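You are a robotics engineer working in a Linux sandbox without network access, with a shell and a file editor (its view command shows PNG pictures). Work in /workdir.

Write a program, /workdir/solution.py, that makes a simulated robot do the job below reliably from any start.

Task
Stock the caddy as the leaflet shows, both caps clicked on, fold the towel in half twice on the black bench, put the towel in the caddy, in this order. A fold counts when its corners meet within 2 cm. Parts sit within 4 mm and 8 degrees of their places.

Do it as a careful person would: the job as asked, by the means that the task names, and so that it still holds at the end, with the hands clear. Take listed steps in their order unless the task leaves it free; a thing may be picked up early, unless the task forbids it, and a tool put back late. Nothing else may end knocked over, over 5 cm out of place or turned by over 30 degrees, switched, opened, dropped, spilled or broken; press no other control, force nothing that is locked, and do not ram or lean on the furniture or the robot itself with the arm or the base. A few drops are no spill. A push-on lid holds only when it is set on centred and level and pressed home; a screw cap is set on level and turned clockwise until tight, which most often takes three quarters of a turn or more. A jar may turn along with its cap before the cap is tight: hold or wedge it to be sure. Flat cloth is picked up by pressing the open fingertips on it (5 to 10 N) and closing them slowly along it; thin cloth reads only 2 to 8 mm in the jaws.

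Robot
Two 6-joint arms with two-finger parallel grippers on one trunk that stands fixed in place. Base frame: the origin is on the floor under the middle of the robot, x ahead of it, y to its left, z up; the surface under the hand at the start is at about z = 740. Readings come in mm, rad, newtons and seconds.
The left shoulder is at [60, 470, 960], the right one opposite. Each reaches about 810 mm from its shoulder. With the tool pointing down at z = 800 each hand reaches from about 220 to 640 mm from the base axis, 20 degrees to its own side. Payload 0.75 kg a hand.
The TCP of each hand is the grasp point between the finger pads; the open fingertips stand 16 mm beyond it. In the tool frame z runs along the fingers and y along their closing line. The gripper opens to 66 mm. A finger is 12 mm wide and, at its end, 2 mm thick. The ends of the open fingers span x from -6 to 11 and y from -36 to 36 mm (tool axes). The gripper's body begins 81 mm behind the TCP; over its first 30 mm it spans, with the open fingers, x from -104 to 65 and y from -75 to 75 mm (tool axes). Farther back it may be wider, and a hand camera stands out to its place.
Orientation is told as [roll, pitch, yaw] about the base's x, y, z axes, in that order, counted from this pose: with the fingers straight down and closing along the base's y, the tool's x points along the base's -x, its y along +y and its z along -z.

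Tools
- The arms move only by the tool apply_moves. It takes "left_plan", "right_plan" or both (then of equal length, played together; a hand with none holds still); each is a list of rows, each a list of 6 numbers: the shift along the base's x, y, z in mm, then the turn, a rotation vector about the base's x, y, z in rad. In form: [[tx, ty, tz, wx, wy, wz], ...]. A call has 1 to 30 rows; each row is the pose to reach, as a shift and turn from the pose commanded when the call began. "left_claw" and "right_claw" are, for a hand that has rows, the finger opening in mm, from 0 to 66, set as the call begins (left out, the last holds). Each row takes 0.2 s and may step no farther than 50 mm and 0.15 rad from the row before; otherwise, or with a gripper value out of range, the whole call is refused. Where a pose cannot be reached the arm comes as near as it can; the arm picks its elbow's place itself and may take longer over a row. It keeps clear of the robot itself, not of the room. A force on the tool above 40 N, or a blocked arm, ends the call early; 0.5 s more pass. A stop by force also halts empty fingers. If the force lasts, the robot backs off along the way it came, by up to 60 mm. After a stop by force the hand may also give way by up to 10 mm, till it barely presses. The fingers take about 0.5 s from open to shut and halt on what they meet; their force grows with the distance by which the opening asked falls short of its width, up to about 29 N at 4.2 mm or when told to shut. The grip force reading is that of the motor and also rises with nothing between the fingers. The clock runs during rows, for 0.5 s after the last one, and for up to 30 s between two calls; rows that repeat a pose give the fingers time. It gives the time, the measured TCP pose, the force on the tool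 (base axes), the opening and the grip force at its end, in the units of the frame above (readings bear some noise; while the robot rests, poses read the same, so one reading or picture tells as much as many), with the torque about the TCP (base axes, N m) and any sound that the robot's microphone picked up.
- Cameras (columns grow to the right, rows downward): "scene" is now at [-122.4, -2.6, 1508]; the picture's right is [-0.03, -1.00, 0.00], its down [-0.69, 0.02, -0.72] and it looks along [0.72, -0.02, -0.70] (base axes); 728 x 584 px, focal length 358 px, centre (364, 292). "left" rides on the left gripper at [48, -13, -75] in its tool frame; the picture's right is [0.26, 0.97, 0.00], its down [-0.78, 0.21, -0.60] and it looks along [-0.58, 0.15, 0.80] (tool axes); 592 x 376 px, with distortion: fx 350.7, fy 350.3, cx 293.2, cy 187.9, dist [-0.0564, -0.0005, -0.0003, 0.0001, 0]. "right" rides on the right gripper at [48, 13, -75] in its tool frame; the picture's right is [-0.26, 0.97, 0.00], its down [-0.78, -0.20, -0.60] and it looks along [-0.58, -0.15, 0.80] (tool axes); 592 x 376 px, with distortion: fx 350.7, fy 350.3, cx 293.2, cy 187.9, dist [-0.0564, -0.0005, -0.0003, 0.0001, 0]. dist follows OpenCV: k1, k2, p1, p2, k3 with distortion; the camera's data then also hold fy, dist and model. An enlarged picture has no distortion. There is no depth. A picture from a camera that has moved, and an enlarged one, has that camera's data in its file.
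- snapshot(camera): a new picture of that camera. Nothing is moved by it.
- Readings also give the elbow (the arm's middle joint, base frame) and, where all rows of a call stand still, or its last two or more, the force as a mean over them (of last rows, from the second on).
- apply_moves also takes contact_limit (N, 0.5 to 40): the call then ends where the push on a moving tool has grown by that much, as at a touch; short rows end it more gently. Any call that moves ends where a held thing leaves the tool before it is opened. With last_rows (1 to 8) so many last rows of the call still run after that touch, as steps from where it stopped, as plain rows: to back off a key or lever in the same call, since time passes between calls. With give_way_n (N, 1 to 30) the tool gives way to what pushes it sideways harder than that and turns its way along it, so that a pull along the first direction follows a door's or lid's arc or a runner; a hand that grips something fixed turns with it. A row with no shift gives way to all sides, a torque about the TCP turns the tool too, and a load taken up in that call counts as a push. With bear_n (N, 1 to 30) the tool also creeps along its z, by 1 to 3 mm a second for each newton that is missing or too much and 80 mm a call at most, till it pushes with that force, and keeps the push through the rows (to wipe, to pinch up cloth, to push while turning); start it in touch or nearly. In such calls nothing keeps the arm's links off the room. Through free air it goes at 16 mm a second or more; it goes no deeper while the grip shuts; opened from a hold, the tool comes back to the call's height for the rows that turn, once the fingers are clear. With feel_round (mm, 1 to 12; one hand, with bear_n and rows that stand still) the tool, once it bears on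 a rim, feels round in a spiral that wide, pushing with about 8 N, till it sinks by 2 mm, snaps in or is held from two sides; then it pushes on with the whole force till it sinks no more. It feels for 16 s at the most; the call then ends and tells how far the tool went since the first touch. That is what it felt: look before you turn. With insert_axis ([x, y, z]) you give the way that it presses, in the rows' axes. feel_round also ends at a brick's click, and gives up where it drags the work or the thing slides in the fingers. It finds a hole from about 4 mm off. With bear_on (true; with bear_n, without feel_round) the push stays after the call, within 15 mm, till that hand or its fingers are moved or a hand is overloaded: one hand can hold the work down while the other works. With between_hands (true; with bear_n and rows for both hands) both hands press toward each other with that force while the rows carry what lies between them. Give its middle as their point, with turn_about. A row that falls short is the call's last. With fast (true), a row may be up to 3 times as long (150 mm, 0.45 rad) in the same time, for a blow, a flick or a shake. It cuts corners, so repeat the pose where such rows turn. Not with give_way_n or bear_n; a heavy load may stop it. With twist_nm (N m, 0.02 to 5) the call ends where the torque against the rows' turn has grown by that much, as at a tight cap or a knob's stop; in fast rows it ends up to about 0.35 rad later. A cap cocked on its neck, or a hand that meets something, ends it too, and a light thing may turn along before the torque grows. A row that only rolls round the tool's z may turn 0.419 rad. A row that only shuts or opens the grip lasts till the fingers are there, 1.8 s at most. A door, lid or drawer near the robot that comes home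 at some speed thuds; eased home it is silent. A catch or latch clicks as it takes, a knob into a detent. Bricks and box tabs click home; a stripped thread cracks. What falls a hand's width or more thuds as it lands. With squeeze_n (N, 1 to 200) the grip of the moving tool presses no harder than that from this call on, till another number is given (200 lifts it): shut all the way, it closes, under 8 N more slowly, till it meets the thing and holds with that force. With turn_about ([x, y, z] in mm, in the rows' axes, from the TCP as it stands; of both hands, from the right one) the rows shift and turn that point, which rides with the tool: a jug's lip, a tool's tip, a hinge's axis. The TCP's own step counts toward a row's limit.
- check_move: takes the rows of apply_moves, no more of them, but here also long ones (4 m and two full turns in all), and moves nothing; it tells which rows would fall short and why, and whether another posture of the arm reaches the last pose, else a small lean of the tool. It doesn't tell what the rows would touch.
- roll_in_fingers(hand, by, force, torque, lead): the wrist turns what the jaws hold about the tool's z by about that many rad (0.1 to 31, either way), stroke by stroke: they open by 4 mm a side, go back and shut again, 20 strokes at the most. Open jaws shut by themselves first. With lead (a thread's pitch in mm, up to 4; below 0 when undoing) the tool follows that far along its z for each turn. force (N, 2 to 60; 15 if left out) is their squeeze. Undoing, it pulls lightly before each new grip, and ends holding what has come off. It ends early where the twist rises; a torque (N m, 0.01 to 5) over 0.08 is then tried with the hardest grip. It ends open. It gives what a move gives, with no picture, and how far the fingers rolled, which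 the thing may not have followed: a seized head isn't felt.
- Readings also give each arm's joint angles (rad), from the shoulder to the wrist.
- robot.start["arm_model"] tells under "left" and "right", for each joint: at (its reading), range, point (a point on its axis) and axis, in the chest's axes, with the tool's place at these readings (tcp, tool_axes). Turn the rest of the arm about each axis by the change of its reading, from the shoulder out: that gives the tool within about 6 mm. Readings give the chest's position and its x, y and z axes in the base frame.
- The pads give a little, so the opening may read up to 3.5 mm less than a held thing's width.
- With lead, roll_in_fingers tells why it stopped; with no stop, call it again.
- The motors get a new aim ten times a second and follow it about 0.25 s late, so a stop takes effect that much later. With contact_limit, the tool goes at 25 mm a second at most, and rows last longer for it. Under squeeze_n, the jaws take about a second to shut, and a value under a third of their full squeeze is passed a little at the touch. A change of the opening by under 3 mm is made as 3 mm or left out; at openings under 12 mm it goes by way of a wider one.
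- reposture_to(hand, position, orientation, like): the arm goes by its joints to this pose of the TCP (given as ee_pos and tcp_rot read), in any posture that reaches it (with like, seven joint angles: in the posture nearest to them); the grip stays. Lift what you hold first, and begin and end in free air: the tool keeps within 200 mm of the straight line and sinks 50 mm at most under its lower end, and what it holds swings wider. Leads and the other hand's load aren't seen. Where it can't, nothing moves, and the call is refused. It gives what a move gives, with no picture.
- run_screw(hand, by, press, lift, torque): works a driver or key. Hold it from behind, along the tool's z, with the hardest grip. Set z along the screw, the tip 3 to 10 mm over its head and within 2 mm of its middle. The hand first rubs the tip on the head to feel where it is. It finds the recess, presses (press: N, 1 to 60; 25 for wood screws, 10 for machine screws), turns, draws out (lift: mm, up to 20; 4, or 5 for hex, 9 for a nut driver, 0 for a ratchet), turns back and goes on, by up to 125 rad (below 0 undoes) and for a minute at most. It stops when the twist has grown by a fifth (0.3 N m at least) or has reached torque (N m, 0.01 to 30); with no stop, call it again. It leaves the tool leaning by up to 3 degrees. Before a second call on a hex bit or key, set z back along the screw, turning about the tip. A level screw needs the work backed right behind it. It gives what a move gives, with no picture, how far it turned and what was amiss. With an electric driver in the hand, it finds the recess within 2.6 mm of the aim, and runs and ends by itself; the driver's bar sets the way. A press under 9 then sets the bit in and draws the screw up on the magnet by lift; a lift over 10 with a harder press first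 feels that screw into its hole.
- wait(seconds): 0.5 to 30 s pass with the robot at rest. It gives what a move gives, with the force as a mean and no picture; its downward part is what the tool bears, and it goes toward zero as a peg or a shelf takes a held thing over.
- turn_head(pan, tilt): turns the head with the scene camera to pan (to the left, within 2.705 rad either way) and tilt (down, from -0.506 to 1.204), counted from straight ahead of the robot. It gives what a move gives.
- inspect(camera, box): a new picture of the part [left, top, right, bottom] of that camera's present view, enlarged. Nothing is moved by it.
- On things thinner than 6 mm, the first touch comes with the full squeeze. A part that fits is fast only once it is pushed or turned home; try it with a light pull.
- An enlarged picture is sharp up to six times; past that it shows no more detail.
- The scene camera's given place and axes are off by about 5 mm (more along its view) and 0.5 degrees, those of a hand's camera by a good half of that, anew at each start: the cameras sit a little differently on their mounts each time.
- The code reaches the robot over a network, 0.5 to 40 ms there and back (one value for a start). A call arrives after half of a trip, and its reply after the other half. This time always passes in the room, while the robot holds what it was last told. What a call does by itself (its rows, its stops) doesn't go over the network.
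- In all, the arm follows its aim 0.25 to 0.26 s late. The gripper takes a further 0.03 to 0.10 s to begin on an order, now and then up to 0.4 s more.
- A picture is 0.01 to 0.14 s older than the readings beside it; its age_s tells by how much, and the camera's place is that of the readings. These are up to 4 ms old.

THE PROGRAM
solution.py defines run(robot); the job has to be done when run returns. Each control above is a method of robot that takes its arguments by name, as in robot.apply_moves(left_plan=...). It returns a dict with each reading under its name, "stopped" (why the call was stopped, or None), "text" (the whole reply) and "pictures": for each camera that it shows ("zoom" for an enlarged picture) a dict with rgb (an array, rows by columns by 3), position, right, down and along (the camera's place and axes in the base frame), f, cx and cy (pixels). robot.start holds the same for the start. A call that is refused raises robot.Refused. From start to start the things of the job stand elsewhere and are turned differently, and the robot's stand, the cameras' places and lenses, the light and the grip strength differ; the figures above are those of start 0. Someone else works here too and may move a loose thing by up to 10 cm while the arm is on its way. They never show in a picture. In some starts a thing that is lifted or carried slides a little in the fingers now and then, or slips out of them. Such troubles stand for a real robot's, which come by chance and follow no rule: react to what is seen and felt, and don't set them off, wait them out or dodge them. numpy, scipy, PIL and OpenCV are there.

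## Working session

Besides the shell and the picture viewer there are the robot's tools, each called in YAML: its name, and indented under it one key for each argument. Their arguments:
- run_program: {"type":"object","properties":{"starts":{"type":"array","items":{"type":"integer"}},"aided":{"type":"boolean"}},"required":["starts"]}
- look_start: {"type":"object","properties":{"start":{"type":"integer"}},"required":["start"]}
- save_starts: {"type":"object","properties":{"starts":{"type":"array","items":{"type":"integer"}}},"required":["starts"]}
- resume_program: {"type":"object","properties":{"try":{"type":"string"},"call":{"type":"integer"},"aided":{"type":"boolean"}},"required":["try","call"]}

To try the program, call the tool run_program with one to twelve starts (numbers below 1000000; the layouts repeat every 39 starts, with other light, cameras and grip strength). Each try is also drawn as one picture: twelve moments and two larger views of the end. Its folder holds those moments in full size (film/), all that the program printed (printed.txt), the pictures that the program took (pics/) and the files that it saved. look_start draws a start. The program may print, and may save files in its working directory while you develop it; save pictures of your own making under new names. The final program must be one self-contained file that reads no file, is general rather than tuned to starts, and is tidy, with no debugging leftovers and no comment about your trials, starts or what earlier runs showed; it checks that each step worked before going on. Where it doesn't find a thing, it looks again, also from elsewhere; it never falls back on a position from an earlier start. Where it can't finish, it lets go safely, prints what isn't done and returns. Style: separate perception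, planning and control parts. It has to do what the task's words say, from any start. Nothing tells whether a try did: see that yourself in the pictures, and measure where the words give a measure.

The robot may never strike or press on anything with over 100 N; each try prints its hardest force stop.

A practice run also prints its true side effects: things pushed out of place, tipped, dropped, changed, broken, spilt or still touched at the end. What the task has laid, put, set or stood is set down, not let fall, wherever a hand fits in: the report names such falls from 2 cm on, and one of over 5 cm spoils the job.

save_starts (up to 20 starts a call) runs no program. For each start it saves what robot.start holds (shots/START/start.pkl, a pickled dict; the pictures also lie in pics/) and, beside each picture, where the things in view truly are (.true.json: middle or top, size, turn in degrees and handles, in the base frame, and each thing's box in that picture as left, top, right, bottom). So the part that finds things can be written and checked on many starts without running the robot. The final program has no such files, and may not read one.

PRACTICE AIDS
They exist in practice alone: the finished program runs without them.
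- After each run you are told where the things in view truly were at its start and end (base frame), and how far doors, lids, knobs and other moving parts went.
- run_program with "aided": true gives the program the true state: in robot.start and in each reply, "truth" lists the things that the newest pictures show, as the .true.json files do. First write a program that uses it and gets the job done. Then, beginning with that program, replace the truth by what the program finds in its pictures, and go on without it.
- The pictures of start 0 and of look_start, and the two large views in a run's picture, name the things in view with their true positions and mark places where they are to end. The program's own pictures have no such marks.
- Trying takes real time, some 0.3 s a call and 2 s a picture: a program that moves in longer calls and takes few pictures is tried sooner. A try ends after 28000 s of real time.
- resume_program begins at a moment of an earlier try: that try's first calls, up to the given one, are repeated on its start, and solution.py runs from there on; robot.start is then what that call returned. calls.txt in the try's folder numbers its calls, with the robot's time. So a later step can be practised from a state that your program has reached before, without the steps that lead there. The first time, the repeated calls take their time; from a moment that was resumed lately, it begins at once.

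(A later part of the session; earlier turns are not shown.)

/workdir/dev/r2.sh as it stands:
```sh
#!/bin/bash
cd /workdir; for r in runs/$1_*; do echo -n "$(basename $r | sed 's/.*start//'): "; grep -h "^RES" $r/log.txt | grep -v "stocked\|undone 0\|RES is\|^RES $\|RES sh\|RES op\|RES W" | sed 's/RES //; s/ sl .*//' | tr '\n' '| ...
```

```bash
cd /workdir; dev/r2.sh 076; cat > dev/cap2.py <<'P'
import glob,ast,sys,numpy as np
R=[]
for f in sorted(glob.glob(f'/workdir/runs/{sys.argv[1]}*/log.txt')):
    for l in open(f):
        if l.startswith('CAP'):
            _,v,peg,rest=l.split(' ',3); a,E,W,t,piv,e=ast.literal_eval(rest); R.append(dict(s=f.split('start')[1][:-8],v=v,peg=peg,a=np.array(a),E=np.array(E),W=W,t=np.array(t),piv=piv,e=np.array(e)))
np.set_printoptions(precision=1,suppress=True,linewidth=200)
for v in sorted({r['v'] for r in R}):
  for off in (0,1):
    S=[r for r in R if r['v']==v and bool(abs(r['a']).sum())==off]
    if not S: continue
    E=np.array([r['E'] for r in S]); print(v,'offset' if off else 'plain',len(S),'straight in',sum(not r['W'] for r in S),'truly in at end',sum(r['t'][2]<6 for r in S),'wig1',sum(len(r['W'])==1 for r in S),'max pivot',max(r['piv'] for r in S))
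    print('   mean',*E.mean(0)); print('   sd  ',*E.std(0))
for peg in ('thin','thick'):
    S=[r for r in R if r['peg']==peg and r['t'][2]<6]; e=np.array([r['e'] for r in S]); print(peg,'error when in',e.mean(0),e.std(0),'true z',np.mean([r['t'][2] for r in S]).round(1))
    for s in sorted({r['s'] for r in S}): e=np.array([r['e'] for r in S if r['s']==s]); print('   ',s,len(e),e.mean(0),e.std(0),end='')
    print()
for r in R:
    if r['t'][2]>=6 or r['piv']>3: print(r['s'],r['v'],r['peg'],r['a'],*r['E'][-2:],r['W'],'true',r['t'],r['piv'])
P
python3 dev/cap2.py 076
```

```text
1004: RES|FAIL 1093  4 (right hand): the force on the |FAIL 1764  6 (right hand): the held thing le|FAIL 2429 the cap does not go on|FAIL 2458 the cap is not where it was|FAIL 2473 the cap is not where it was|FAIL 2487 the cap is not where it was|
2001: RES|FAIL 1142 the cap does not go on|
2002: RES|FAIL 49  7 (right hand): the held thing le|FAIL 64  5 (right hand): the held thing le|
2003: RES|FAIL 190 the bag roll is not where it was|
2006: RES|
2007: RES|FAIL 831 the cap does not go on|
2011: RES|
2012: RES|
2013: RES|
28: RES|FAIL 310 the cap slipped from the fingers|
29: RES|FAIL 876 the cap does not go on|FAIL 1456 the cap does not go on|FAIL 1949  3 (right hand): the force on the |FAIL 1988 the cap moved away from the fingers|FAIL 2008 the cap moved away from the fingers|FAIL 2028 the cap moved away from the fingers|FAIL 2048 the cap moved away from the fingers|FAIL 2064 the cap moved away from the fingers|
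36: RES|
A plain 100 straight in 54 truly in at end 61 wig1 10 max pivot 20.6
   mean [-3.4 -0.6 -0.9] [-3.2 -0.6  0.3] [-3.5 -0.5 -0.9] [-2.4 -0.2  2.4]
   sd   [16.1  2.2  3.6] [15.8  2.3  3.8] [15.8  2.2  3.8] [15.7  2.2  5.1]
A offset 94 straight in 13 truly in at end 39 wig1 23 max pivot 14.18
   mean [-3.1 -0.4 -0.7] [-3.  -0.3  0.1] [-3.3 -0.4 -1. ] [-1.6 -0.4  4.5]
   sd   [14.7  2.4  2.6] [14.6  2.1  3.4] [14.5  2.   3.6] [14.4  1.8  3.5]
B plain 98 straight in 36 truly in at end 62 wig1 24 max pivot 16.24
   mean [-3.5 -0.4  0.2] [-2.6 -0.2  3. ]
   sd   [16.7  2.3  3.4] [16.8  2.3  5. ]
B offset 94 straight in 15 truly in at end 39 wig1 23 max pivot 12.83
   mean [-2.8 -0.2 -0.1] [-1.6 -0.2  3.9]
   sd   [14.   2.2  2.1] [14.6  2.   4.8]
thin error when in [ 0.2  0.5 -4.7] [1.2 1.  1. ] true z 3.2
    1004 6 [-0.1  0.7 -4.6] [0.4 0.4 0.9]    2001 6 [-0.3  0.5 -5.1] [1.1 0.3 0.7]    2002 8 [ 0.5 -0.1 -4.3] [0.8 0.2 1.2]    2003 8 [-0.3  1.2 -4.3] [1.  0.5 0.8]    2006 7 [ 0.4  0.9 -4.7] [1.4 0.6 1.1]    2007 13 [ 0.8  0.9 -3.9] [1.7 0.3 1.2]    2011 6 [ 0.4  0.2 -4.9] [1.2 0.3 1. ]    2012 6 [ 0.6  0.3 -5.2] [0.8 0.3 0.5]    2013 6 [ 0.3  0.3 -4.6] [1.4 0.3 0.9]    28 1 [-0.5  1.2 -5.7] [0. 0. 0.]    29 20 [-0.1  0.  -4.9] [1.1 1.7 1. ]    36 6 [ 0.2  1.4 -5. ] [0.4 0.3 0.5]
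thick error when in [-3.2 -0.1 -5. ] [13.4  2.6  5.5] true z 1.6
    1004 26 [-14.2  -0.4  -6.6] [23.8  5.2  8.7]    2001 17 [ 0.9 -0.2 -4.9] [2.2 0.6 0.8]    2002 5 [ 1.  -0.5 -5.9] [1.4 0.2 0.7]    2003 7 [-0.7  0.4 -4.3] [0.7 0.3 1. ]    2006 7 [ 0.2  0.6 -4.4] [2.2 0.3 1.4]    2007 7 [-0.2  0.9 -4.2] [1.2 0.4 0.8]    2011 7 [ 0.6 -0.  -4.9] [0.8 0.5 0.5]    2012 7 [-0.4  0.2 -5.2] [1.4 0.3 0.7]    2013 8 [-0.5 -0.5 -4.6] [0.9 0.5 1.4]    28 6 [ 0.7 -0.4 -5.4] [1.3 0.3 0.6]    29 5 [1.9 0.7 2. ] [ 4.8  1.4 13.4]    36 6 [ 0.1 -0.2 -5.3] [0.8 0.5 0.4]
1004 A thin [ 2.5 -0.9] [-1.  -0.3 -1.5] [ 1.8 -0.   5.2] [[0.32, 1.52, 0.34], [1.32, -1.48, 0.84]] true [ 2.3 -2.3  8.5] 0.13
1004 B thin [ 0.9 -2.4] [-0.2  0.6 -1. ] [ 2.7 -0.4  6.1] [[0.7, -1.41, 1.61], [1.5, -1.11, 1.41]] true [ 3.3 -3.3  8.5] 0.29
1004 A thick [-2.4  1. ] [-1.1 -1.4 -0.3] [ 1.7 -0.7  6.2] [[0.23, -0.27, -1.44], [-0.17, -0.17, -4.24]] true [-0.4  1.2  3. ] 3.68
1004 B thick [-2.4  0.9] [-1.2 -0.3 -1.8] [-0.   0.8  5.1] [[-0.55, 0.01, -2.24], [0.85, 0.11, -1.84]] true [1.6 1.1 6. ] 4.88
1004 A thick [-2.4 -0.9] [-0.2 -0.7  1. ] [ 3.1 -1.   7.6] [[0.98, -0.71, 3.27], [1.28, -1.21, 3.17]] true [-2.3  8.2  8. ] 0.18
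1004 B thick [-0.4  2.6] [ 0.1 -1.2  0.7] [ 2.4 -0.3  7.5] [[1.46, 0.07, 3.25], [0.06, -0.43, 3.25]] true [-1.2 13.2  9. ] 0.19
1004 A thick [-0. -0.] [ 0.4 -0.   1.6] [2.7 0.2 8.1] [[1.2, -1.11, 3.84], [0.9, -1.01, 3.84]] true [-1.2 13.2  9. ] 2.58
1004 B thick [-0. -0.] [0.9 0.6 1.3] [2.6 0.8 8.4] [[0.63, -1.06, 3.93], [-0.07, -1.26, 4.13]] true [-2.2 15.2  9. ] 0.21
1004 A thick [-0.  0.] [-1.4  0.9  1.7] [2.8 0.1 7.9] [[1.09, 0.59, 3.5], [0.59, -2.01, 3.7]] true [-2.2 14.2  9. ] 2.76
1004 B thick [0. 0.] [-0.   0.1  1.1] [ 2.4 -0.5  7.7] [[1.79, -0.95, 3.42], [-0.21, -0.85, 3.72]] true [-3.1 18.2  9. ] 1.74
1004 B thick [-1.1 -2.3] [0.1 0.8 0.3] [1.6 0.1 7.2] [[0.82, -1.55, 2.9], [0.22, -1.35, 3.0]] true [-3.1 18.2  9. ] 0.17
1004 A thick [-0.1 -2.6] [ 0.2 -0.9  1.2] [ 1.5 -1.7  7.2] [[1.66, -0.79, 3.43], [0.76, -1.29, 3.53]] true [-2.1 17.2  9. ] 2.15
1004 A thick [2.6 0.2] [0.1 0.3 0.2] [0.6 0.8 0.6] [] true [42.2 38.4 -1. ] 3.32
1004 B thick [-2.4 -1.1] [-0.   0.7 -0.5] [0.4 0.1 2.9] [[-0.03, -1.81, -3.18]] true [43.4 22.8  0. ] 3.59
1004 A thick [0. 0.] [-0.1  0.2 -1.5] [-0.4  1.3 -0.9] [] true [41.8 35.9 -2. ] 20.6
1004 A thick [-0.  0.] [ 0.7 -0.4  0.5] [ 0.4 -0.7  0.6] [] true [44.7 32.8  0. ] 5.21
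1004 B thick [-0.  0.] [ 3.9  0.9 10.2] [ 4.1  0.9 17.2] [[1.29, 2.53, 14.08], [0.99, 0.63, 15.38]] true [24.7 32.5 -2. ] 16.24
1004 A thick [-0.  0.] [-15.6  -2.   -2.1] [-15.1  -1.9   3. ] [[-14.24, -1.68, -2.03], [-16.54, -1.78, -3.13]] true [-16.4  -0.1   6. ] 4.11
1004 A thick [ 0. -0.] [-86.3 -10.2 -19.9] [-82.1  -9.2  -4.3] [] true [ -0.9 -70.7  22. ] 0.82
1004 B thick [-0. -0.] [-87.8 -11.3 -14. ] [-88.1 -12.2  -8.7] [] true [ -0.9 -70.7  22. ] 0.17
1004 A thick [-0. -0.] [-87.8 -12.2  -8.2] [-88.7 -12.2  -7.8] [] true [ -0.9 -70.7  22. ] 0.1
1004 B thick [0. 0.] [-89.2 -11.5  -9.5] [-87.9 -11.1  -8.8] [] true [ -0.9 -70.7  22. ] 0.08
1004 A thick [1.  2.4] [-88.8 -11.8  -3.2] [-90.  -10.6 -11.5] [] true [ -0.9 -70.7  22. ] 1.65
1004 B thick [2.4 0.9] [-81.   -9.   -7.2] [-83.6 -10.1 -14.4] [] true [ -0.9 -70.7  22. ] 0.07
1004 A thick [-2.   1.6] [-83.2 -10.1 -23.8] [-76.1  -8.4  -6.4] [] true [ -0.9 -70.7  22. ] 0.26
1004 B thick [-1.7 -2. ] [-82.9  -8.9 -10.9] [-83.3 -10.1 -21.6] [] true [ -0.9 -70.7  22. ] 0.1
1004 A thick [0. 0.] [-87.3 -11.4  -9. ] [-84.9 -10.8 -12. ] [] true [ -0.9 -70.7  22. ] 0.22
1004 B thick [-0.  0.] [-90.3 -12.4 -12.5] [-85.3 -12.  -11.2] [] true [ -0.9 -70.7  22. ] 0.22
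1004 A thick [ 0. -0.] [-0.9  0.1 -1.1] [1.  0.4 5.6] [[1.26, -0.26, 0.89], [1.46, -1.96, 0.99]] true [ 0.5 -0.7  8. ] 0.35
1004 B thick [ 0. -0.] [-0.8  0.4 -1.1] [1.9 0.2 5.7] [[1.07, -0.98, 1.3], [0.27, -1.08, 1.5]] true [-0.5 -0.7  8. ] 0.24
1004 A thick [ 0. -0.] [-1.2  1.4 -1.2] [1.  1.4 5.4] [[0.78, -1.43, 1.09], [0.48, -1.33, 1.19]] true [-0.5 -1.6  8. ] 0.32
1004 B thick [-0. -0.] [0.5 0.7 1.6] [1.8 0.1 5.5] [[1.05, -1.34, 1.24], [0.75, -0.94, 1.24]] true [-0.5 -0.7  8. ] 0.14
1004 A thick [ 2.4 -1. ] [-1.1 -1.2 -1.4] [ 1.1 -1.   5.4] [[0.48, -0.19, 0.92], [0.68, -1.69, 0.52]] true [ 2.5 -1.8  8. ] 0.09
1004 B thick [-1.3 -2.3] [-0.9  0.3  1.1] [0.9 0.6 5.9] [[0.82, -1.88, 1.41], [0.52, -1.48, 1.51]] true [-1.6 -3.6  8. ] 0.11
1004 A thick [-0.1  2.6] [-0.4 -1.1 -1.7] [ 1.6 -1.   5.3] [[1.29, -1.07, 0.9], [1.09, -1.37, 1.0]] true [-0.4  1.3  8. ] 1.19
1004 B thick [-0.4 -2.6] [ 0.3  0.9 -1.2] [1.3 0.7 6. ] [[1.75, -2.19, 1.54], [0.55, -1.39, 1.54]] true [-0.6 -3.6  8. ] 0.22
1004 A thick [ 0. -0.] [0.1 1.2 0.4] [1.9 1.2 6.7] [[0.64, -1.63, 2.48], [0.04, -0.53, 2.58]] true [-1.4  0.4  8. ] 0.65
1004 B thick [ 0. -0.] [-0.2  0.5  1.9] [2.2 0.6 5.1] [[0.91, -0.87, 0.88], [0.11, -1.47, 0.58]] true [-1.5 -1.6  8. ] 0.5
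1004 A thick [-0.  0.] [ 0.1 -1.3 -0.6] [ 2.5 -1.4  6.1] [[0.45, -1.1, 1.68], [0.25, -1.1, 1.78]] true [-1.5 -0.6  8. ] 0.19
1004 B thick [-0.  0.] [ 0.2 -1.1  1.4] [ 2.2 -1.1  5.4] [[0.87, -1.03, 0.88], [0.87, -0.73, 0.88]] true [ 0.5 -0.7  8. ] 0.41
1004 A thick [-0.1 -2.6] [-0.1 -0.4 -0.7] [ 3.  -0.2  5.8] [[0.24, -1.25, 1.38], [0.64, -1.25, 1.38]] true [-0.6 -3.6  8. ] 0.16
1004 B thick [0.5 2.6] [-0.1 -2.2 -1.6] [ 0.8 -1.8  5.5] [[0.89, 0.08, 1.07], [0.29, -1.32, 1.17]] true [0.6 1.3 8. ] 0.28
1004 A thick [-2.4  0.9] [-0.8  1.3 -0.9] [1.7 1.1 5.6] [[0.72, -1.56, 1.09], [-0.38, -0.96, 1.09]] true [-3.4  0.5  8. ] 0.68
1004 B thick [ 2.2 -1.4] [0.6 1.  2.7] [1.9 1.1 4.9] [[0.17, -0.39, 0.43], [0.77, -1.69, 0.33]] true [ 1.5 -2.7  8. ] 0.26
1004 A thick [-0. -0.] [1.  0.1 3.7] [ 3.8 -0.3 10.2] [[2.28, -1.89, 5.83], [1.38, -1.09, 5.93]] true [-1.  12.4  8. ] 0.11
1004 B thick [0. 0.] [ 0.6 -0.1  3.1] [ 3.9  0.1 10.4] [[0.57, -0.15, 6.14], [0.57, -0.75, 6.14]] true [-2.  12.4  8. ] 0.19
1004 A thick [ 0. -0.] [ 1.5 -0.8  3.4] [ 4.  -0.4  9.9] [[1.76, -1.44, 5.69], [0.06, -0.84, 5.89]] true [-2.  12.4  8. ] 0.13
1004 B thick [-0.  0.] [ 1.2 -0.5  2.8] [ 3.2  0.1 10.2] [[0.29, -0.55, 5.85], [0.49, -0.65, 5.85]] true [-2.  12.4  8. ] 0.24
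1004 A thick [-2.1 -1.6] [ 1.7 -0.2  3.3] [ 4.4 -0.8 10.1] [[2.07, -0.63, 5.88], [1.57, -0.53, 5.78]] true [-3.1 10.4  8. ] 0.11
1004 B thick [-0.  -2.6] [0.6 1.8 3. ] [ 3.7  0.9 10. ] [[1.41, -1.32, 5.67], [0.01, -1.12, 5.87]] true [-2.1  9.4  8. ] 0.17
1004 A thick [ 2.  -1.6] [ 0.9 -0.3  3.3] [ 3.5 -0.6  9.7] [[1.55, 0.2, 5.44], [0.75, -1.8, 5.44]] true [0.9 9.3 8. ] 0.03
1004 B thick [-0.3  2.6] [ 0.  -2.4  2.3] [ 3.7 -2.   9.3] [[1.2, 0.06, 5.21], [-0.3, -1.24, 5.41]] true [-2.9 14.4  8. ] 0.18
1004 A thick [0. 0.] [ 1.7 -0.6  3.5] [ 3.9 -0.4 10. ] [[0.47, -1.28, 5.49], [-0.13, -0.88, 5.79]] true [-3.  12.4  8. ] 0.24
1004 B thick [-0. -0.] [0.3 0.5 2.9] [3.  0.4 9.7] [[1.31, -0.7, 5.65], [0.61, -0.3, 5.75]] true [-2.  12.4  8. ] 0.1
1004 A thick [-0. -0.] [1.2 1.7 3.8] [ 3.3  1.5 10.3] [[0.62, -1.21, 5.96], [0.72, -1.11, 6.16]] true [-1.  12.4  8. ] 0.1
1004 B thick [0. 0.] [0.4 2.5 3. ] [3.3 1.8 9.9] [[-0.18, -0.77, 5.5], [-0.68, -1.57, 5.7]] true [-3.  11.4  8. ] 0.36
1004 A thick [-0.7  2.5] [ 0.5 -0.1  3.7] [ 3.9  0.3 10.1] [[1.6, 0.32, 5.92], [-0.7, -1.58, 6.02]] true [-3.9 14.5  8. ] 0.16
1004 B thick [ 0.2 -2.6] [1.4 2.1 3.1] [3.6 1.3 9.9] [[0.74, -1.12, 5.72], [0.44, -0.62, 5.72]] true [-2.1  9.4  8. ] 0.22
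1004 A thick [0.4 2.6] [-0.7  1.6  3.5] [4.1 0.1 9.8] [[1.2, -1.44, 5.62], [-0.4, -0.64, 5.92]] true [-1.9 15.4  8. ] 0.35
1004 B thick [-1.  -2.4] [1.7 1.9 3. ] [ 2.5  1.2 10.3] [[1.12, -1.6, 5.91], [-0.18, -0.6, 6.01]] true [-4.1 10.5  8. ] 0.05
2001 A thin [-1.8 -1.8] [-0.1 -1.  -1.4] [ 1.6 -0.7  5.2] [[2.04, -1.17, 0.61], [1.94, -0.57, 0.61]] true [-1.4 -4.4  8.5] 0.08
2001 A thin [-2.  -1.7] [-1.5 -0.4 -0.3] [ 1.2 -0.2  4.6] [[1.44, -0.99, -0.11], [1.64, -0.69, -0.21]] true [-0.4 -2.4  8.5] 0.27
2001 B thick [0. 0.] [-1.   0.  -2.1] [2.  0.1 3.2] [[-0.04, -0.09, -4.01]] true [0.7 1.9 4. ] 6.61
2001 A thick [2.3 1.2] [-0.5  0.2 -1.3] [-0.4 -0.3  4.6] [[-0.15, -1.07, -3.32]] true [0.7 1.9 4. ] 7.66
2001 B thick [ 1.5 -2.1] [-1.9  1.2 -1.5] [-1.   0.2  3.2] [[-0.08, -0.06, -3.24]] true [1.7 1.9 5. ] 12.83
2001 A thick [0. 0.] [-0.3  0.1  0.2] [-0.8 -0.9  0.1] [] true [ 4.8 -8.1  7. ] 7.5
2001 B thick [-0. -0.] [-0.8 -1.   0.8] [1.  0.4 5.9] [[1.02, 0.3, 1.27], [1.12, -0.2, 2.27]] true [ 2.9 -9.1  9. ] 0.13
2001 A thick [0. 0.] [-0.5 -1.  -0. ] [ 0.9 -0.7  6.6] [[1.91, 0.01, 1.8], [1.01, -0.59, 2.1]] true [  3.9 -10.1   8. ] 0.18
2001 B thick [ 0. -0.] [-0.5  0.7 -0.6] [0.5 0.8 5.3] [[1.13, -0.77, 0.9], [0.23, 0.33, 1.2]] true [-7.3 -0.3  9. ] 0.35
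2001 A thick [-2.5  0.9] [-1.1  0.5 -0.4] [1.5 1.3 6.2] [[1.58, -0.06, 1.5], [-0.72, -1.06, 2.5]] true [ -1.1 -10.2  10. ] 0.43
2001 B thick [-0.4 -2.6] [-0.2 -1.4 -0.2] [ 1.2 -1.1  6.2] [[-0.27, -0.47, 1.52], [0.73, -0.07, 1.72]] true [  2.9 -12.1   9. ] 0.13
2001 A thick [1.9 1.8] [1.2 0.8 0.6] [2.  0.7 6.3] [[1.39, 0.1, 1.41], [0.19, -1.0, 1.61]] true [4.6 2.9 8. ] 0.19
2001 B thick [-2.4  1. ] [-0.7 -0.3 -0.9] [0.7 0.1 6.3] [[0.88, -0.78, 1.67], [-0.22, 1.42, 1.67]] true [-0.2 -7.2  9. ] 0.33
2001 A thick [-0.  0.] [-0.3  0.1 -0.4] [3.1 1.1 6.3] [[1.59, -0.59, 1.77], [0.69, -0.19, 1.77]] true [ 0.8 -9.2  8. ] 0.15
2001 B thick [-0. -0.] [-0.4  0.1 -0.1] [0.9 0.4 6.9] [[0.63, -0.11, 2.26], [0.13, -0.21, 2.36]] true [ 1.9 -9.1  8. ] 0.43
2001 A thick [-0. -0.] [-0.5 -2.2 -0.1] [ 2.5 -0.   6.5] [[1.23, -0.32, 2.04], [0.23, -0.72, 2.14]] true [  0.9 -10.2   8. ] 0.08
2001 B thick [0. 0.] [-0.2 -0.3 -0.1] [2.4 0.5 6.7] [[-0.38, -0.68, 2.04], [-0.18, -0.68, 2.04]] true [-0.1 -9.2  8. ] 0.06
2001 A thick [1.9 1.8] [-0.1 -0.  -0.1] [1.5 0.9 6.3] [[1.29, -0.82, 2.0], [0.69, 0.28, 1.9]] true [ 3.8 -7.1  8. ] 0.4
2001 B thick [ 1.2 -2.3] [-1.2  1.7 -0.7] [2.1 1.9 6.2] [[1.89, -0.63, 1.78], [0.29, -0.03, 1.88]] true [  1.9 -11.1   8. ] 0.1
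2001 A thick [2.3 1.3] [-0.5  1.3 -0.2] [0.8 1.6 6.1] [[0.2, -0.86, 1.66], [-0.1, -0.36, 1.56]] true [ 2.8 -8.1  8. ] 0.04
2001 B thick [2.  1.6] [0.7 0.4 0.8] [2.3 1.7 6.1] [[0.76, 0.09, 1.57], [-0.44, -0.41, 2.47]] true [ 1.8 -8.1  9. ] 0.06
2001 A thick [-0.  0.] [ 0.2  0.8 -1.4] [0.8 0.8 5. ] [[0.81, -1.43, -0.27], [0.91, -1.63, -0.27]] true [ 1.6 -1.   7. ] 0.36
2001 A thick [-1.2  2.3] [-0.6  0.7 -0.6] [1.7 1.4 4.4] [[1.04, -2.04, -2.52]] true [-0.4  0.   6. ] 0.34
2001 B thick [ 2.  -1.6] [ 0.2 -0.5 -0.6] [1.2 0.4 4.5] [[-0.2, 0.46, -1.34], [-0.3, 0.56, -1.34]] true [ 0.6 -1.   7. ] 0.98
2001 A thick [0. 0.] [-2.  -0.4 -3.4] [-0.5 -0.3  2.5] [] true [-0.3  0.8  6. ] 0.39
2001 A thick [ 2.5 -0.7] [-0.4 -0.5 -1.2] [ 1.6 -0.2  3.1] [[-0.95, 0.68, -2.51]] true [1.7 0.9 7. ] 2.08
2001 B thick [2.5 0.7] [-2.2  0.5 -0.6] [-1.3 -0.1  3. ] [[0.46, -0.02, -3.11]] true [1.7 0.9 5. ] 4.22
2001 A thick [ 2.2 -1.4] [-0.4 -0.9 -2. ] [ 1.4 -0.7  4.8] [[-1.46, 0.97, -1.46], [-0.56, 1.17, -1.26]] true [1.7 0.9 7. ] 1.77
2001 B thick [1.  2.4] [2.  0.2 2.7] [1.9 0.5 4.9] [[1.34, -0.81, 0.04], [-0.16, -2.51, -0.96]] true [1.7 1.9 7. ] 2.16
2002 B thin [ 2.1 -1.5] [-2.2  0.2  0.4] [0.1 0.8 4.1] [[-1.25, 1.07, -3.98]] true [-0.1  1.4  4.5] 3.21
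2002 A thick [2.3 1.3] [-1.8  0.1 -0.5] [-0.9 -0.9  3.4] [[0.05, -1.72, -5.5]] true [0.7 1.9 3. ] 5.17
2002 B thick [-1.6  2.1] [-0.2 -0.8  0.5] [1.3 0.1 4.8] [[2.22, -2.2, -1.47], [1.42, -2.0, -1.17]] true [-1.3  0.8  7. ] 0.27
2002 A thick [-2.3  1.2] [-1.2  0.1 -1.2] [0.9 0.4 4.4] [[1.72, -1.53, -0.5], [2.22, -1.83, -0.7]] true [-1.3 -0.2  8. ] 0.53
2002 B thick [ 1.9 -1.8] [1.6 1.3 1.2] [3.1 1.  4.3] [[1.66, -2.68, -0.55], [1.56, -0.68, -0.65]] true [ 2.7 -0.1  8. ] 0.36
2003 A thick [ 1.4 -2.2] [ 0.8 -0.6 -0.5] [ 0.8 -0.7  6.3] [[1.54, -0.78, 1.53], [0.84, -0.38, 1.43]] true [ 2.6 -2.   8. ] 0.19
2006 A thin [-0. -0.] [-0.1 -0.2 -1.8] [ 1.5  1.1 -0.8] [] true [-0.4  0.6  1.5] 4.17
2006 A thin [-0.7 -2.5] [-0.6 -0.6 -1.7] [-0.4 -0.6  5.1] [[2.06, 0.31, 0.81], [0.06, -0.79, 0.71]] true [-2.4 -5.4  8.5] 0.42
2006 B thick [-0. -0.] [-0.7 -0.2 -2.5] [1.2 0.3 3.3] [[-0.45, 0.02, -5.08]] true [-0.3  0.8  3. ] 3.11
2006 A thick [2.5 0.5] [-1.  -0.1 -0.1] [-0.5 -0.2  4.2] [[0.19, -0.07, -3.05]] true [1.7 0.9 5. ] 14.18
2006 B thick [-0.1 -2.6] [ 0.4 -0.1 -1.3] [1.6 0.2 5.3] [[1.94, -2.04, 0.64], [-0.06, -1.34, 0.84]] true [-0.2 -3.2  8. ] 0.14
2007 B thin [-1.4  2.2] [0.4 0.5 1.6] [0.8 1.4 6.2] [[1.75, 0.3, 0.85], [2.25, -1.1, -0.45]] true [-0.4  0.6  6.5] 0.33
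2007 A thin [ 2.3 -1.2] [-0.5  0.4 -1. ] [0.8 1.2 4.6] [[0.61, 1.6, -2.68]] true [1.9 1.5 4.5] 11.93
2007 B thin [ 1.5 -2.1] [0.3 1.1 0.8] [0.8 0.4 3. ] [[3.21, -1.71, -2.1], [1.41, -0.31, -1.9]] true [ 4.1 -8.5  8.5] 1.46
2007 A thin [-0.  0.] [-0.3 -0.3 -1.9] [1.2 0.6 4.2] [[2.19, -1.55, -0.81], [1.09, -1.65, -0.91]] true [  1.1 -11.6   8.5] 0.2
2007 B thin [0. 0.] [1.8 0.1 1.7] [ 1.4 -0.1  3.7] [[0.33, -0.73, -1.21], [0.23, -0.03, -1.61]] true [-0.9 -9.6  8.5] 0.58
2007 A thin [ 0. -0.] [ 0.2 -0.6 -1.2] [2.4 0.4 3.5] [[1.48, -0.76, -1.32], [0.98, 0.04, -1.32]] true [ -1.4 -12.4   8.5] 0.27
2007 B thin [-0.  0.] [-0.5  0.4  0.3] [0.3 0.6 3.6] [[1.62, -2.63, -1.27], [0.02, -1.73, -1.07]] true [ -1.4 -14.4   8.5] 0.43
2007 A thin [-2.1  1.5] [-0.6  1.1 -0.6] [0.4 0.7 3.5] [[1.17, -0.79, -1.36], [0.27, -1.19, -1.16]] true [ -3.4 -12.4   8.5] 0.3
2007 B thin [0.2 2.6] [-0.3 -1.7  1.2] [2.8 0.1 3.7] [[-0.15, -0.3, -1.23], [1.25, -2.0, -1.33]] true [ -0.4 -11.4   8.5] 0.27
2007 A thin [-2.6 -0.4] [ 0.2  0.1 -1.4] [2.7 0.5 3.7] [[0.34, -2.13, -1.3], [0.54, -0.43, -1.0]] true [ -4.4 -13.4   8.5] 0.58
2007 B thin [0.1 2.6] [-0.4 -0.6 -0.7] [1.4 0.5 3.3] [[1.34, -0.94, -1.4], [0.84, -0.74, -1.5]] true [ -0.4 -11.4   8.5] 0.08
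2007 A thin [-0. -0.] [ 0.3 -0.1  0.7] [0.5 0.9 3.5] [[1.55, -1.14, -1.25], [1.05, -0.44, -1.35]] true [ -1.4 -14.4   8.5] 0.4
2007 B thin [ 0. -0.] [-0.8  2.3  1. ] [2.1 0.9 3.5] [[1.65, -0.89, -1.61], [0.25, -0.89, -1.51]] true [ -1.4 -14.4   8.5] 0.38
2007 A thin [0. 0.] [-0.4 -1.5  0.1] [ 1.6 -1.   3. ] [[-0.02, 0.38, -1.83], [-0.22, -0.82, -1.73]] true [ -2.4 -14.4   8.5] 0.44
2007 B thin [-0.  0.] [0.9 1.5 0.5] [1.7 1.2 3.8] [[0.61, -0.79, -1.34], [0.51, -1.29, -0.74]] true [ -2.4 -15.4   9.5] 0.33
2007 A thin [-2.3  1.1] [-0.2 -0.3  0.3] [2.6 0.6 3.3] [[1.47, -2.47, -1.62], [-0.03, 0.63, -1.32]] true [ -4.4 -11.4   8.5] 0.44
2007 B thin [ 1.8 -1.9] [-0.8  1.2 -0.6] [ 1.9 -0.1  3.6] [[2.16, -1.27, -1.53], [1.06, -1.57, -1.33]] true [  0.6 -17.4   8.5] 0.31
2007 A thin [-1.   2.4] [-0.2  1.2 -1.8] [1.9 0.9 4. ] [[0.39, -2.01, -0.8], [1.29, -2.01, -0.9]] true [ -2.4 -12.4   8.5] 0.21
2007 B thin [-2.2 -1.4] [ 0.1 -0.3 -0.9] [ 0.5 -0.4  3.3] [[0.35, -1.34, -1.69], [1.55, -0.64, -1.79]] true [ -3.4 -15.4   8.5] 0.57
2007 A thin [-0. -0.] [-0.2  0.8 -1.5] [0.3 1.5 3.8] [[2.03, -1.1, -1.09], [1.33, -1.1, -0.99]] true [ -1.4 -14.4   8.5] 0.39
2007 B thin [0. 0.] [1.3 2.2 3.4] [-0.4  1.1  3.7] [[0.4, 0.15, -1.21], [0.3, -1.15, -0.71]] true [ -2.4 -15.4   9.5] 0.09
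2007 A thin [-0.  0.] [-0.2  0.1 -0.6] [ 1.7 -0.3  3.3] [[1.58, -0.55, -1.49], [1.08, -1.45, -1.19]] true [ -1.4 -15.4   8.5] 0.22
2007 B thin [-0. -0.] [-0.5 -0.2 -0.9] [0.5 1.9 3.2] [[0.71, -0.55, -1.58], [1.21, -0.35, -1.68]] true [ -0.4 -14.4   8.5] 0.17
2007 A thin [ 1.1 -2.3] [-0.4 -0.3  0.4] [1.5 0.1 3.2] [[0.04, -0.95, -1.87], [-0.96, -0.35, -1.67]] true [ -2.4 -16.4   8.5] 0.27
2007 B thin [ 1.6 -2. ] [0.3 0.6 0.2] [ 2.  -0.1  3.3] [[-0.99, -0.55, -1.47], [0.11, -1.65, -0.97]] true [ -0.4 -17.4   9.5] 0.53
2007 A thin [ 1.9 -1.7] [ 0.2  0.1 -0.8] [1.4 0.5 3.5] [[0.45, -0.24, -1.54], [0.85, 0.36, -1.54]] true [  0.6 -15.4   8.5] 0.2
2007 B thin [1.1 2.4] [ 0.8 -1.9  1.9] [ 1.9 -0.7  4.3] [[0.35, -1.02, -0.63], [1.15, -1.52, -0.73]] true [ -0.4 -13.4   8.5] 0.33
2007 B thin [ 0.8 -2.5] [0.3 1.7 1.4] [0.6 2.1 5.3] [[1.49, 2.21, 0.29], [2.39, -1.59, 0.79]] true [ 2.  -3.5  8.5] 1.65
2007 B thick [ 0. -0.] [ 0.2  1.6 -0.2] [0.4 1.  5.7] [[0.34, 0.24, -3.34]] true [0.7 0.8 3. ] 4.54
2007 A thick [2.5 0.6] [-1.1  1.1 -0.8] [0.8 1.3 5.4] [[0.63, 0.33, 0.03], [0.53, 0.23, 0.03]] true [3.7 0.9 7. ] 4.76
2007 B thick [0.4 2.6] [-0.1 -2.3 -0.3] [ 1.2 -1.2  5.9] [[0.2, -1.52, -3.68]] true [-0.3  0.8  3. ] 4.69
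2011 A thin [ 0.1 -2.6] [-0.8 -0.8 -0.8] [ 0.9 -1.   5.8] [[2.41, -1.09, 1.22], [1.11, 0.01, 1.32]] true [-0.4 -3.4  8.5] 0.04
2011 A thin [ 0.1 -2.6] [-0.9 -1.7 -1.1] [ 1.7 -1.4  5.6] [[1.96, -0.6, 0.91], [1.36, -0.8, 0.81]] true [-0.4 -4.4  8.5] 0.24
2011 B thick [-1.2 -2.3] [ 0.7 -0.9  0.3] [ 1.3 -0.9  5.4] [[1.43, -0.33, 0.79], [1.93, -0.83, 0.59]] true [-0.4 -4.   8. ] 0.08
2012 B thin [-1.2 -2.3] [-0.8  0.4 -0.6] [-0.1  0.2  5.2] [[1.13, -0.09, 0.62], [0.23, 0.01, 0.42]] true [-3.4 -3.4  8.5] 0.09
2012 A thin [ 1.3 -2.3] [-0.3 -1.2 -0.2] [ 0.5 -1.4  5.6] [[-0.58, 2.76, -2.16], [-0.58, 2.46, -1.96]] true [-1.4 -1.4  6.5] 0.29
2012 A thick [2.6 0.4] [-1.7 -0.2 -2. ] [-0.  -0.4  3.3] [[-1.14, -0.11, -3.87]] true [0.7 1.9 4. ] 6.98
2012 B thick [2.6 0.1] [-0.1 -1.4 -0.7] [ 2.4 -0.9  5.3] [[-1.37, -0.43, -0.46], [-1.97, 0.27, -0.96]] true [0.7 1.9 7. ] 0.18
2013 A thin [ 0.9 -2.5] [-1.2 -0.9 -1.7] [ 0.6 -0.9  4.9] [[0.47, -1.78, 0.41], [-0.73, 1.82, -0.99]] true [-0.4 -0.4  7.5] 0.06
2013 A thin [2.5 0.5] [-0.8  0.8 -0.8] [1.  0.5 3.6] [[-1.04, -0.3, -4.15]] true [0.6 0.6 4.5] 6.99
2013 B thin [1.3 2.3] [ 0.4 -1.4  1.1] [ 2.2 -0.6  5.1] [[-1.44, -1.33, -0.83], [-1.04, -1.53, -0.93]] true [0.6 0.6 7.5] 2.31
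28 A thick [1.7 1.9] [0.3 0.7 1.6] [0.2 0.2 5.3] [[0.46, -1.83, -0.11], [1.46, 0.57, 0.79]] true [2.6 2.  8. ] 0.69
28 A thick [ 2.6 -0.4] [-0.4 -0.2 -2. ] [-0.5 -0.3  4. ] [[-0.19, 0.53, -4.22]] true [0.6 0.  3. ] 5.47
28 B thick [-1.8 -1.9] [0.2 1.4 0.2] [1.4 0.9 4. ] [[0.49, 1.06, -1.66], [1.09, 0.46, -0.66]] true [1.6 0.  7. ] 0.1
29 B thin [1.6 2.1] [ 0.2  0.8 -0.1] [1.9 0.5 4.9] [[0.24, -0.96, -0.07], [0.54, -0.96, -0.47]] true [1.3 0.7 6.5] 3.11
29 A thin [-2.6  0.4] [-0.5 -1.  -0.5] [ 2.5 -1.3  6.5] [[1.69, -1.54, 1.9], [0.59, -0.54, 1.9]] true [-4.6  4.8  8.5] 0.1
29 B thin [ 0.9 -2.4] [0.5 2.1 0.1] [3.  1.1 6.3] [[0.55, -2.05, -0.19], [1.45, -1.95, 0.41]] true [0.3 0.8 7.5] 0.32
29 A thin [-0.  0.] [ 0.9  0.  -0.1] [ 1.6 -0.4  7.1] [[1.25, -2.07, 2.39], [0.75, -1.57, 2.39]] true [-2.6  5.8  8.5] 0.26
29 B thin [ 0. -0.] [0.4 0.5 0.6] [ 2.2 -0.3  7.2] [[1.6, -1.57, 2.51], [0.8, -1.27, 2.81]] true [-2.6  5.8  8.5] 0.25
29 A thin [-0.  0.] [-0.9 -0.7  0.7] [ 2.7 -0.5  7.3] [[0.84, 0.19, 2.72], [0.04, -1.71, 2.92]] true [-2.6  5.8  8.5] 0.37
29 B thin [-0. -0.] [-0.   0.5 -0. ] [ 2.7 -0.   7.1] [[1.5, -1.54, 2.58], [1.7, -0.34, 2.48]] true [-0.6  6.8  8.5] 0.13
29 A thin [ 2.6 -0.4] [-0.5  0.1  0. ] [ 2.1 -0.4  6.6] [[0.91, -1.59, 2.14], [0.71, -1.89, 2.14]] true [0.4 4.8 8.5] 0.23
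29 B thin [-2.3 -1.1] [0.  0.5 0.3] [2.  0.6 7.2] [[1.11, -0.4, 2.84], [1.61, -1.1, 2.84]] true [-3.6  4.8  8.5] 0.2
29 A thin [-1.1  2.3] [0.4 1.1 0.5] [2.4 1.1 6.8] [[2.04, -1.06, 2.63], [1.34, -0.96, 2.73]] true [-3.5  8.8  8.5] 0.12
29 B thin [ 2.6 -0.2] [0.8 0.9 0.3] [2.7 0.4 7. ] [[1.26, -1.36, 2.71], [1.96, -1.46, 2.41]] true [1.4 5.7 8.5] 0.19
29 A thin [-0. -0.] [-0.9 -0.2  0.2] [ 2.1 -0.3  6.9] [[1.36, -1.3, 2.57], [0.56, -1.1, 2.37]] true [-2.6  5.8  8.5] 0.03
29 B thin [-0.  0.] [ 0.1 -2.4 -0.2] [ 1.8 -2.1  7.1] [[0.46, -1.27, 2.48], [0.16, -0.37, 2.38]] true [-3.6  6.8  8.5] 0.19
29 A thin [ 0. -0.] [-0.1  0.3  1. ] [ 2.6 -0.8  7.1] [[0.68, -1.23, 2.78], [0.38, -0.33, 2.78]] true [-2.5  7.8  8.5] 0.22
29 B thin [0. 0.] [-0.2  2.3  0.3] [1.8 0.9 7.2] [[0.24, -1.64, 2.65], [0.24, -0.04, 3.05]] true [-3.6  6.8  8.5] 0.22
29 A thin [-1.   2.4] [-0.7  1.9  0.4] [1.4 0.9 7. ] [[0.59, -2.66, 2.54], [-0.01, -0.96, 2.54]] true [-4.5  8.8  8.5] 0.13
29 B thin [-0.3 -2.6] [-1.1  1.8 -0.2] [1.7 0.8 7. ] [[0.84, -2.92, 2.56], [0.64, -0.82, 2.36]] true [-2.6  3.8  8.5] 0.04
29 A thin [-0.4 -2.6] [-1.2 -0.7  0.7] [ 2.1 -0.9  7.1] [[-0.16, -0.68, 2.68], [0.74, -1.38, 2.78]] true [-2.6  3.8  8.5] 0.12
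29 B thin [2.1 1.5] [-1.2 -1.   0. ] [ 1.9 -0.7  7. ] [[0.75, 0.33, 2.53], [0.05, -1.37, 2.73]] true [-1.5  7.8  8.5] 0.1
29 A thin [-0.  0.] [-0.6 -2.   0.4] [ 1.3 -0.4  7.3] [[0.82, -0.29, 2.66], [0.22, -0.39, 2.56]] true [-3.6  6.8  8.5] 0.23
29 B thin [-0.  0.] [-0.2 -0.3  2.1] [ 2.6 -1.5  7.2] [[1.09, -1.46, 2.55], [-0.61, -2.16, 2.65]] true [-4.6  5.8  8.5] 0.23
29 A thin [-0.  0.] [0.1 1.5 0.5] [1.9 0.9 6.8] [[0.85, -1.12, 2.53], [1.15, -1.82, 2.43]] true [-2.6  5.8  8.5] 0.11
29 B thin [-0.  0.] [-0.3 -0.9 -0.2] [ 1.4 -0.8  7. ] [[1.14, -0.69, 2.63], [0.14, -1.49, 2.43]] true [-3.6  5.8  8.5] 0.17
29 A thin [-1.3 -2.3] [-0.4 -1.1  0.7] [ 2.5 -1.3  7.3] [[1.14, -1.16, 2.77], [-0.46, -1.06, 2.97]] true [-4.6  3.8  8.5] 0.36
29 B thin [ 1.7 -2. ] [0.6 0.5 1.2] [2.8 0.4 7.2] [[-0.02, -3.29, 2.3], [1.58, -1.19, 2.7]] true [0.4 4.8 8.5] 0.26
29 A thin [ 0.3 -2.6] [-0.4 -0.5  0.2] [ 1.6 -0.7  6.8] [[1.12, -1.94, 2.06], [1.22, -1.84, 2.16]] true [-1.6  2.8  8.5] 0.23
29 B thin [ 1.8 -1.8] [0.5 1.9 0.1] [3.8 0.4 6.9] [[0.84, -3.33, 2.19], [0.24, -0.63, 2.49]] true [-1.6  5.8  8.5] 0.17
29 B thin [0.6 2.5] [-1.6 -2.5 -2.5] [-0.8 -1.4  3.8] [[1.34, -1.64, -3.75]] true [0.1 0.9 3.5] 6.67
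29 A thin [0. 0.] [ 0.4 -1.9 -0.3] [ 2.5 -1.6  6.6] [[1.57, 0.88, 1.96], [0.37, -1.72, 2.06]] true [-1.7  7.   8.5] 0.25
29 B thin [-0.  0.] [-0.5  0.2 -0.5] [ 2.1 -0.4  6.5] [[0.29, -2.36, 2.26], [0.29, -1.66, 2.16]] true [-0.6  7.9  8.5] 0.45
29 A thin [-0.  0.] [-0.2 -0.6 -0.3] [ 1.5 -0.6  6.5] [[1.36, -1.4, 1.81], [1.26, -1.9, 1.81]] true [-0.6  7.9  8.5] 0.25
29 B thin [-0.  0.] [ 0.   0.2 -0.7] [ 1.5 -0.5  6.9] [[0.63, -2.09, 1.96], [0.43, -0.79, 2.06]] true [-0.6  8.9  8.5] 0.15
29 A thin [2.6 0. ] [-0.2 -1.1 -0.6] [ 1.3 -1.3  6.1] [[1.23, -0.78, 1.61], [1.13, -0.98, 1.81]] true [2.4 8.8 8.5] 0.27
29 B thin [ 2.2 -1.4] [-0.7 -0.2 -0.3] [ 2.5 -1.2  6.2] [[1.36, -2.39, 1.54], [-0.34, -0.69, 1.84]] true [-0.7  6.9  8.5] 0.14
29 A thin [ 1.8 -1.9] [-0.5  0.1 -0.2] [ 1.  -0.1  6.4] [[1.28, -2.05, 1.68], [-0.12, -1.35, 2.08]] true [-0.7  6.9  8.5] 0.1
29 B thin [-2.2 -1.3] [-0.9  1.5 -0.7] [0.2 1.1 6.4] [[-0.5, -2.36, 1.88], [1.1, -2.06, 1.68]] true [-2.7  6.   8.5] 0.09
29 A thin [0. 0.] [-0.8  0.4  0.3] [ 2.  -0.2  6.7] [[1.07, -0.29, 2.37], [-0.33, -1.19, 2.17]] true [-1.6  8.9  8.5] 0.51
29 B thin [0. 0.] [0.8 0.3 1. ] [2.7 0.  6.1] [[0.51, 0.23, 1.76], [0.41, -1.87, 1.76]] true [-1.6  8.   8.5] 0.49
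29 A thin [-0.  0.] [-0.4  0.1  0.1] [ 2.5 -0.5  6.6] [[0.84, -2.24, 1.76], [0.34, -1.84, 1.76]] true [-0.6  8.9  8.5] 0.13
29 B thin [-0. -0.] [-1.4  0.7  0.2] [1.8 0.6 7.1] [[-0.69, -1.51, 2.38], [-0.09, -1.61, 2.28]] true [-1.6  8.9  8.5] 0.05
29 A thin [-0.1  2.6] [-0.8  2.1  0.2] [2.2 1.4 6.8] [[1.25, -2.45, 2.05], [0.05, -1.05, 2.45]] true [-1.4 12.9  9.5] 0.54
29 B thin [-0.  -2.6] [ 0.5  1.6 -0.1] [2.  0.2 7. ] [[0.52, -2.65, 2.08], [0.72, -2.35, 2.28]] true [0.3 5.9 8.5] 0.72
29 A thin [-2.  -1.6] [-1.   0.2  0.3] [0.8 0.  6.8] [[2.03, -2.97, 2.37], [-0.07, -1.17, 2.47]] true [-4.6  9.1  9.5] 0.13
29 B thin [-2.5  0.9] [-0.4 -1.2  0. ] [ 1.7 -1.4  7. ] [[0.66, -0.94, 2.44], [0.56, -1.44, 2.54]] true [-3.6 10.   9.5] 0.09
29 A thin [-0.  0.] [0.3 0.  0.5] [ 1.9 -0.1  6.9] [[-0.35, -2.06, 2.71], [0.05, -1.16, 2.51]] true [-0.6  9.9  8.5] 0.46
29 B thin [ 0. -0.] [-0.5 -1.1 -0.2] [ 1.9 -1.7  6.7] [[0.31, -1.67, 2.15], [0.91, -1.27, 2.25]] true [-0.6  9.9  8.5] 0.11
29 A thin [0. 0.] [-0.7  0.3 -0.1] [1.7 0.5 6.5] [[1.26, -1.57, 2.02], [0.76, -1.17, 1.92]] true [-0.6  8.9  8.5] 0.19
29 B thin [-0.  0.] [-0.9  1.1 -0.4] [2.1 0.1 6.7] [[0.78, -0.95, 1.78], [0.58, -1.45, 1.88]] true [-0.6  8.9  8.5] 0.25
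29 A thin [2.4 1.1] [ 0.  -0.2  0.3] [1.2 0.1 6.7] [[0.52, -0.78, 2.16], [-0.28, -0.88, 2.16]] true [ 0.5 10.9  8.5] 0.37
29 B thin [-1.1  2.4] [-0.2 -1.5  0.2] [ 0.9 -1.2  6.9] [[0.57, -0.32, 2.74], [0.27, -1.72, 3.04]] true [-0.5 11.9  9.5] 0.78
29 A thin [-1.6 -2. ] [ 0.1 -2.3  0.2] [ 2.2 -2.4  7.1] [[1.03, -0.49, 2.53], [0.63, -1.59, 2.73]] true [-2.7  7.   8.5] 0.73
29 B thin [-1.8 -1.9] [-0.8  1.4 -0. ] [2.2 1.  6.4] [[0.59, -2.23, 1.79], [0.79, -0.83, 1.79]] true [-2.6  8.   8.5] 0.37
29 A thin [ 0.4 -2.6] [-0.1 -1.8 -1.3] [ 1.5 -1.7  5.2] [[0.44, 2.22, -0.38], [1.74, -0.08, 0.62]] true [ 2.  -3.2  8.5] 0.21
29 A thick [-0.  0.] [-0.7 -0.5 -0.3] [-0.1 -0.1  1.2] [] true [-0.4  0.2  3. ] 3.51
29 B thick [ 0. -0.] [-0.2  2.  -0.1] [0.6 0.  4.4] [[-0.47, 0.09, -2.02], [0.53, 0.09, -1.12]] true [1.6 0.1 6. ] 9.62
29 A thick [2.1 1.5] [-0.3  0.4 -0.3] [1.6 1.  6.6] [[-1.33, 0.24, -1.12], [0.67, 0.34, -0.72]] true [3.6 1.1 6. ] 7.06
29 B thick [-2.2  1.4] [-0.1 -0.5 -0.1] [1.7 0.5 7.2] [[1.04, 0.05, 2.45], [0.74, -0.65, 2.55]] true [-1.1 18.2  9. ] 0.15
29 A thick [2.5 0.8] [-0.7 -1.1 -0.4] [ 1.3 -0.3  6.3] [[1.09, -1.47, 2.37], [-0.11, -0.57, 2.27]] true [ 1.9 17.1  9. ] 0.09
29 B thick [-0.5 -2.5] [-0.2 -0.6 -0.1] [ 2.4 -0.7  7.4] [[0.78, -1.85, 2.53], [0.08, -0.45, 2.93]] true [-1.2 14.2  9. ] 0.02
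29 B thick [-0. -0.] [ 6.6  0.5 14.9] [ 8.8 -1.  21. ] [[1.49, -4.76, 17.86], [0.99, -0.86, 18.26]] true [20.8 14.8  1. ] 10.61
29 A thick [-0. -0.] [ 9.8 -0.4 23.8] [10.5  0.2 31.6] [[4.5, -1.7, 31.3], [1.5, -0.6, 35.5]] true [22.6 12.3 10. ] 0.0
36 B thin [-2.3 -1.2] [-0.3 -0.1 -0.7] [ 0.6 -0.9  5.3] [[2.69, -0.78, 0.85], [2.59, -1.58, 0.75]] true [-1.4 -5.4  8.5] 0.02
36 A thin [-2.5 -0.7] [-0.1 -1.   0.1] [ 2.6 -0.8  5.9] [[1.44, -1.49, 1.36], [2.14, 0.11, 1.26]] true [-1.4 -3.4  8.5] 0.02
36 B thick [ 0.  -2.6] [ 0.3 -1.   0.8] [ 1.6 -1.4  4.9] [[2.24, -0.46, 0.21], [0.54, 0.94, -0.59]] true [ 0.6 -3.   7. ] 0.08
36 A thick [ 1.  -2.4] [-0.8 -0.4 -1.2] [ 0.1 -0.1  4.2] [[3.8, -2.01, -0.4], [0.3, 0.89, -0.9]] true [ 1.6 -2.   7. ] 0.04
```

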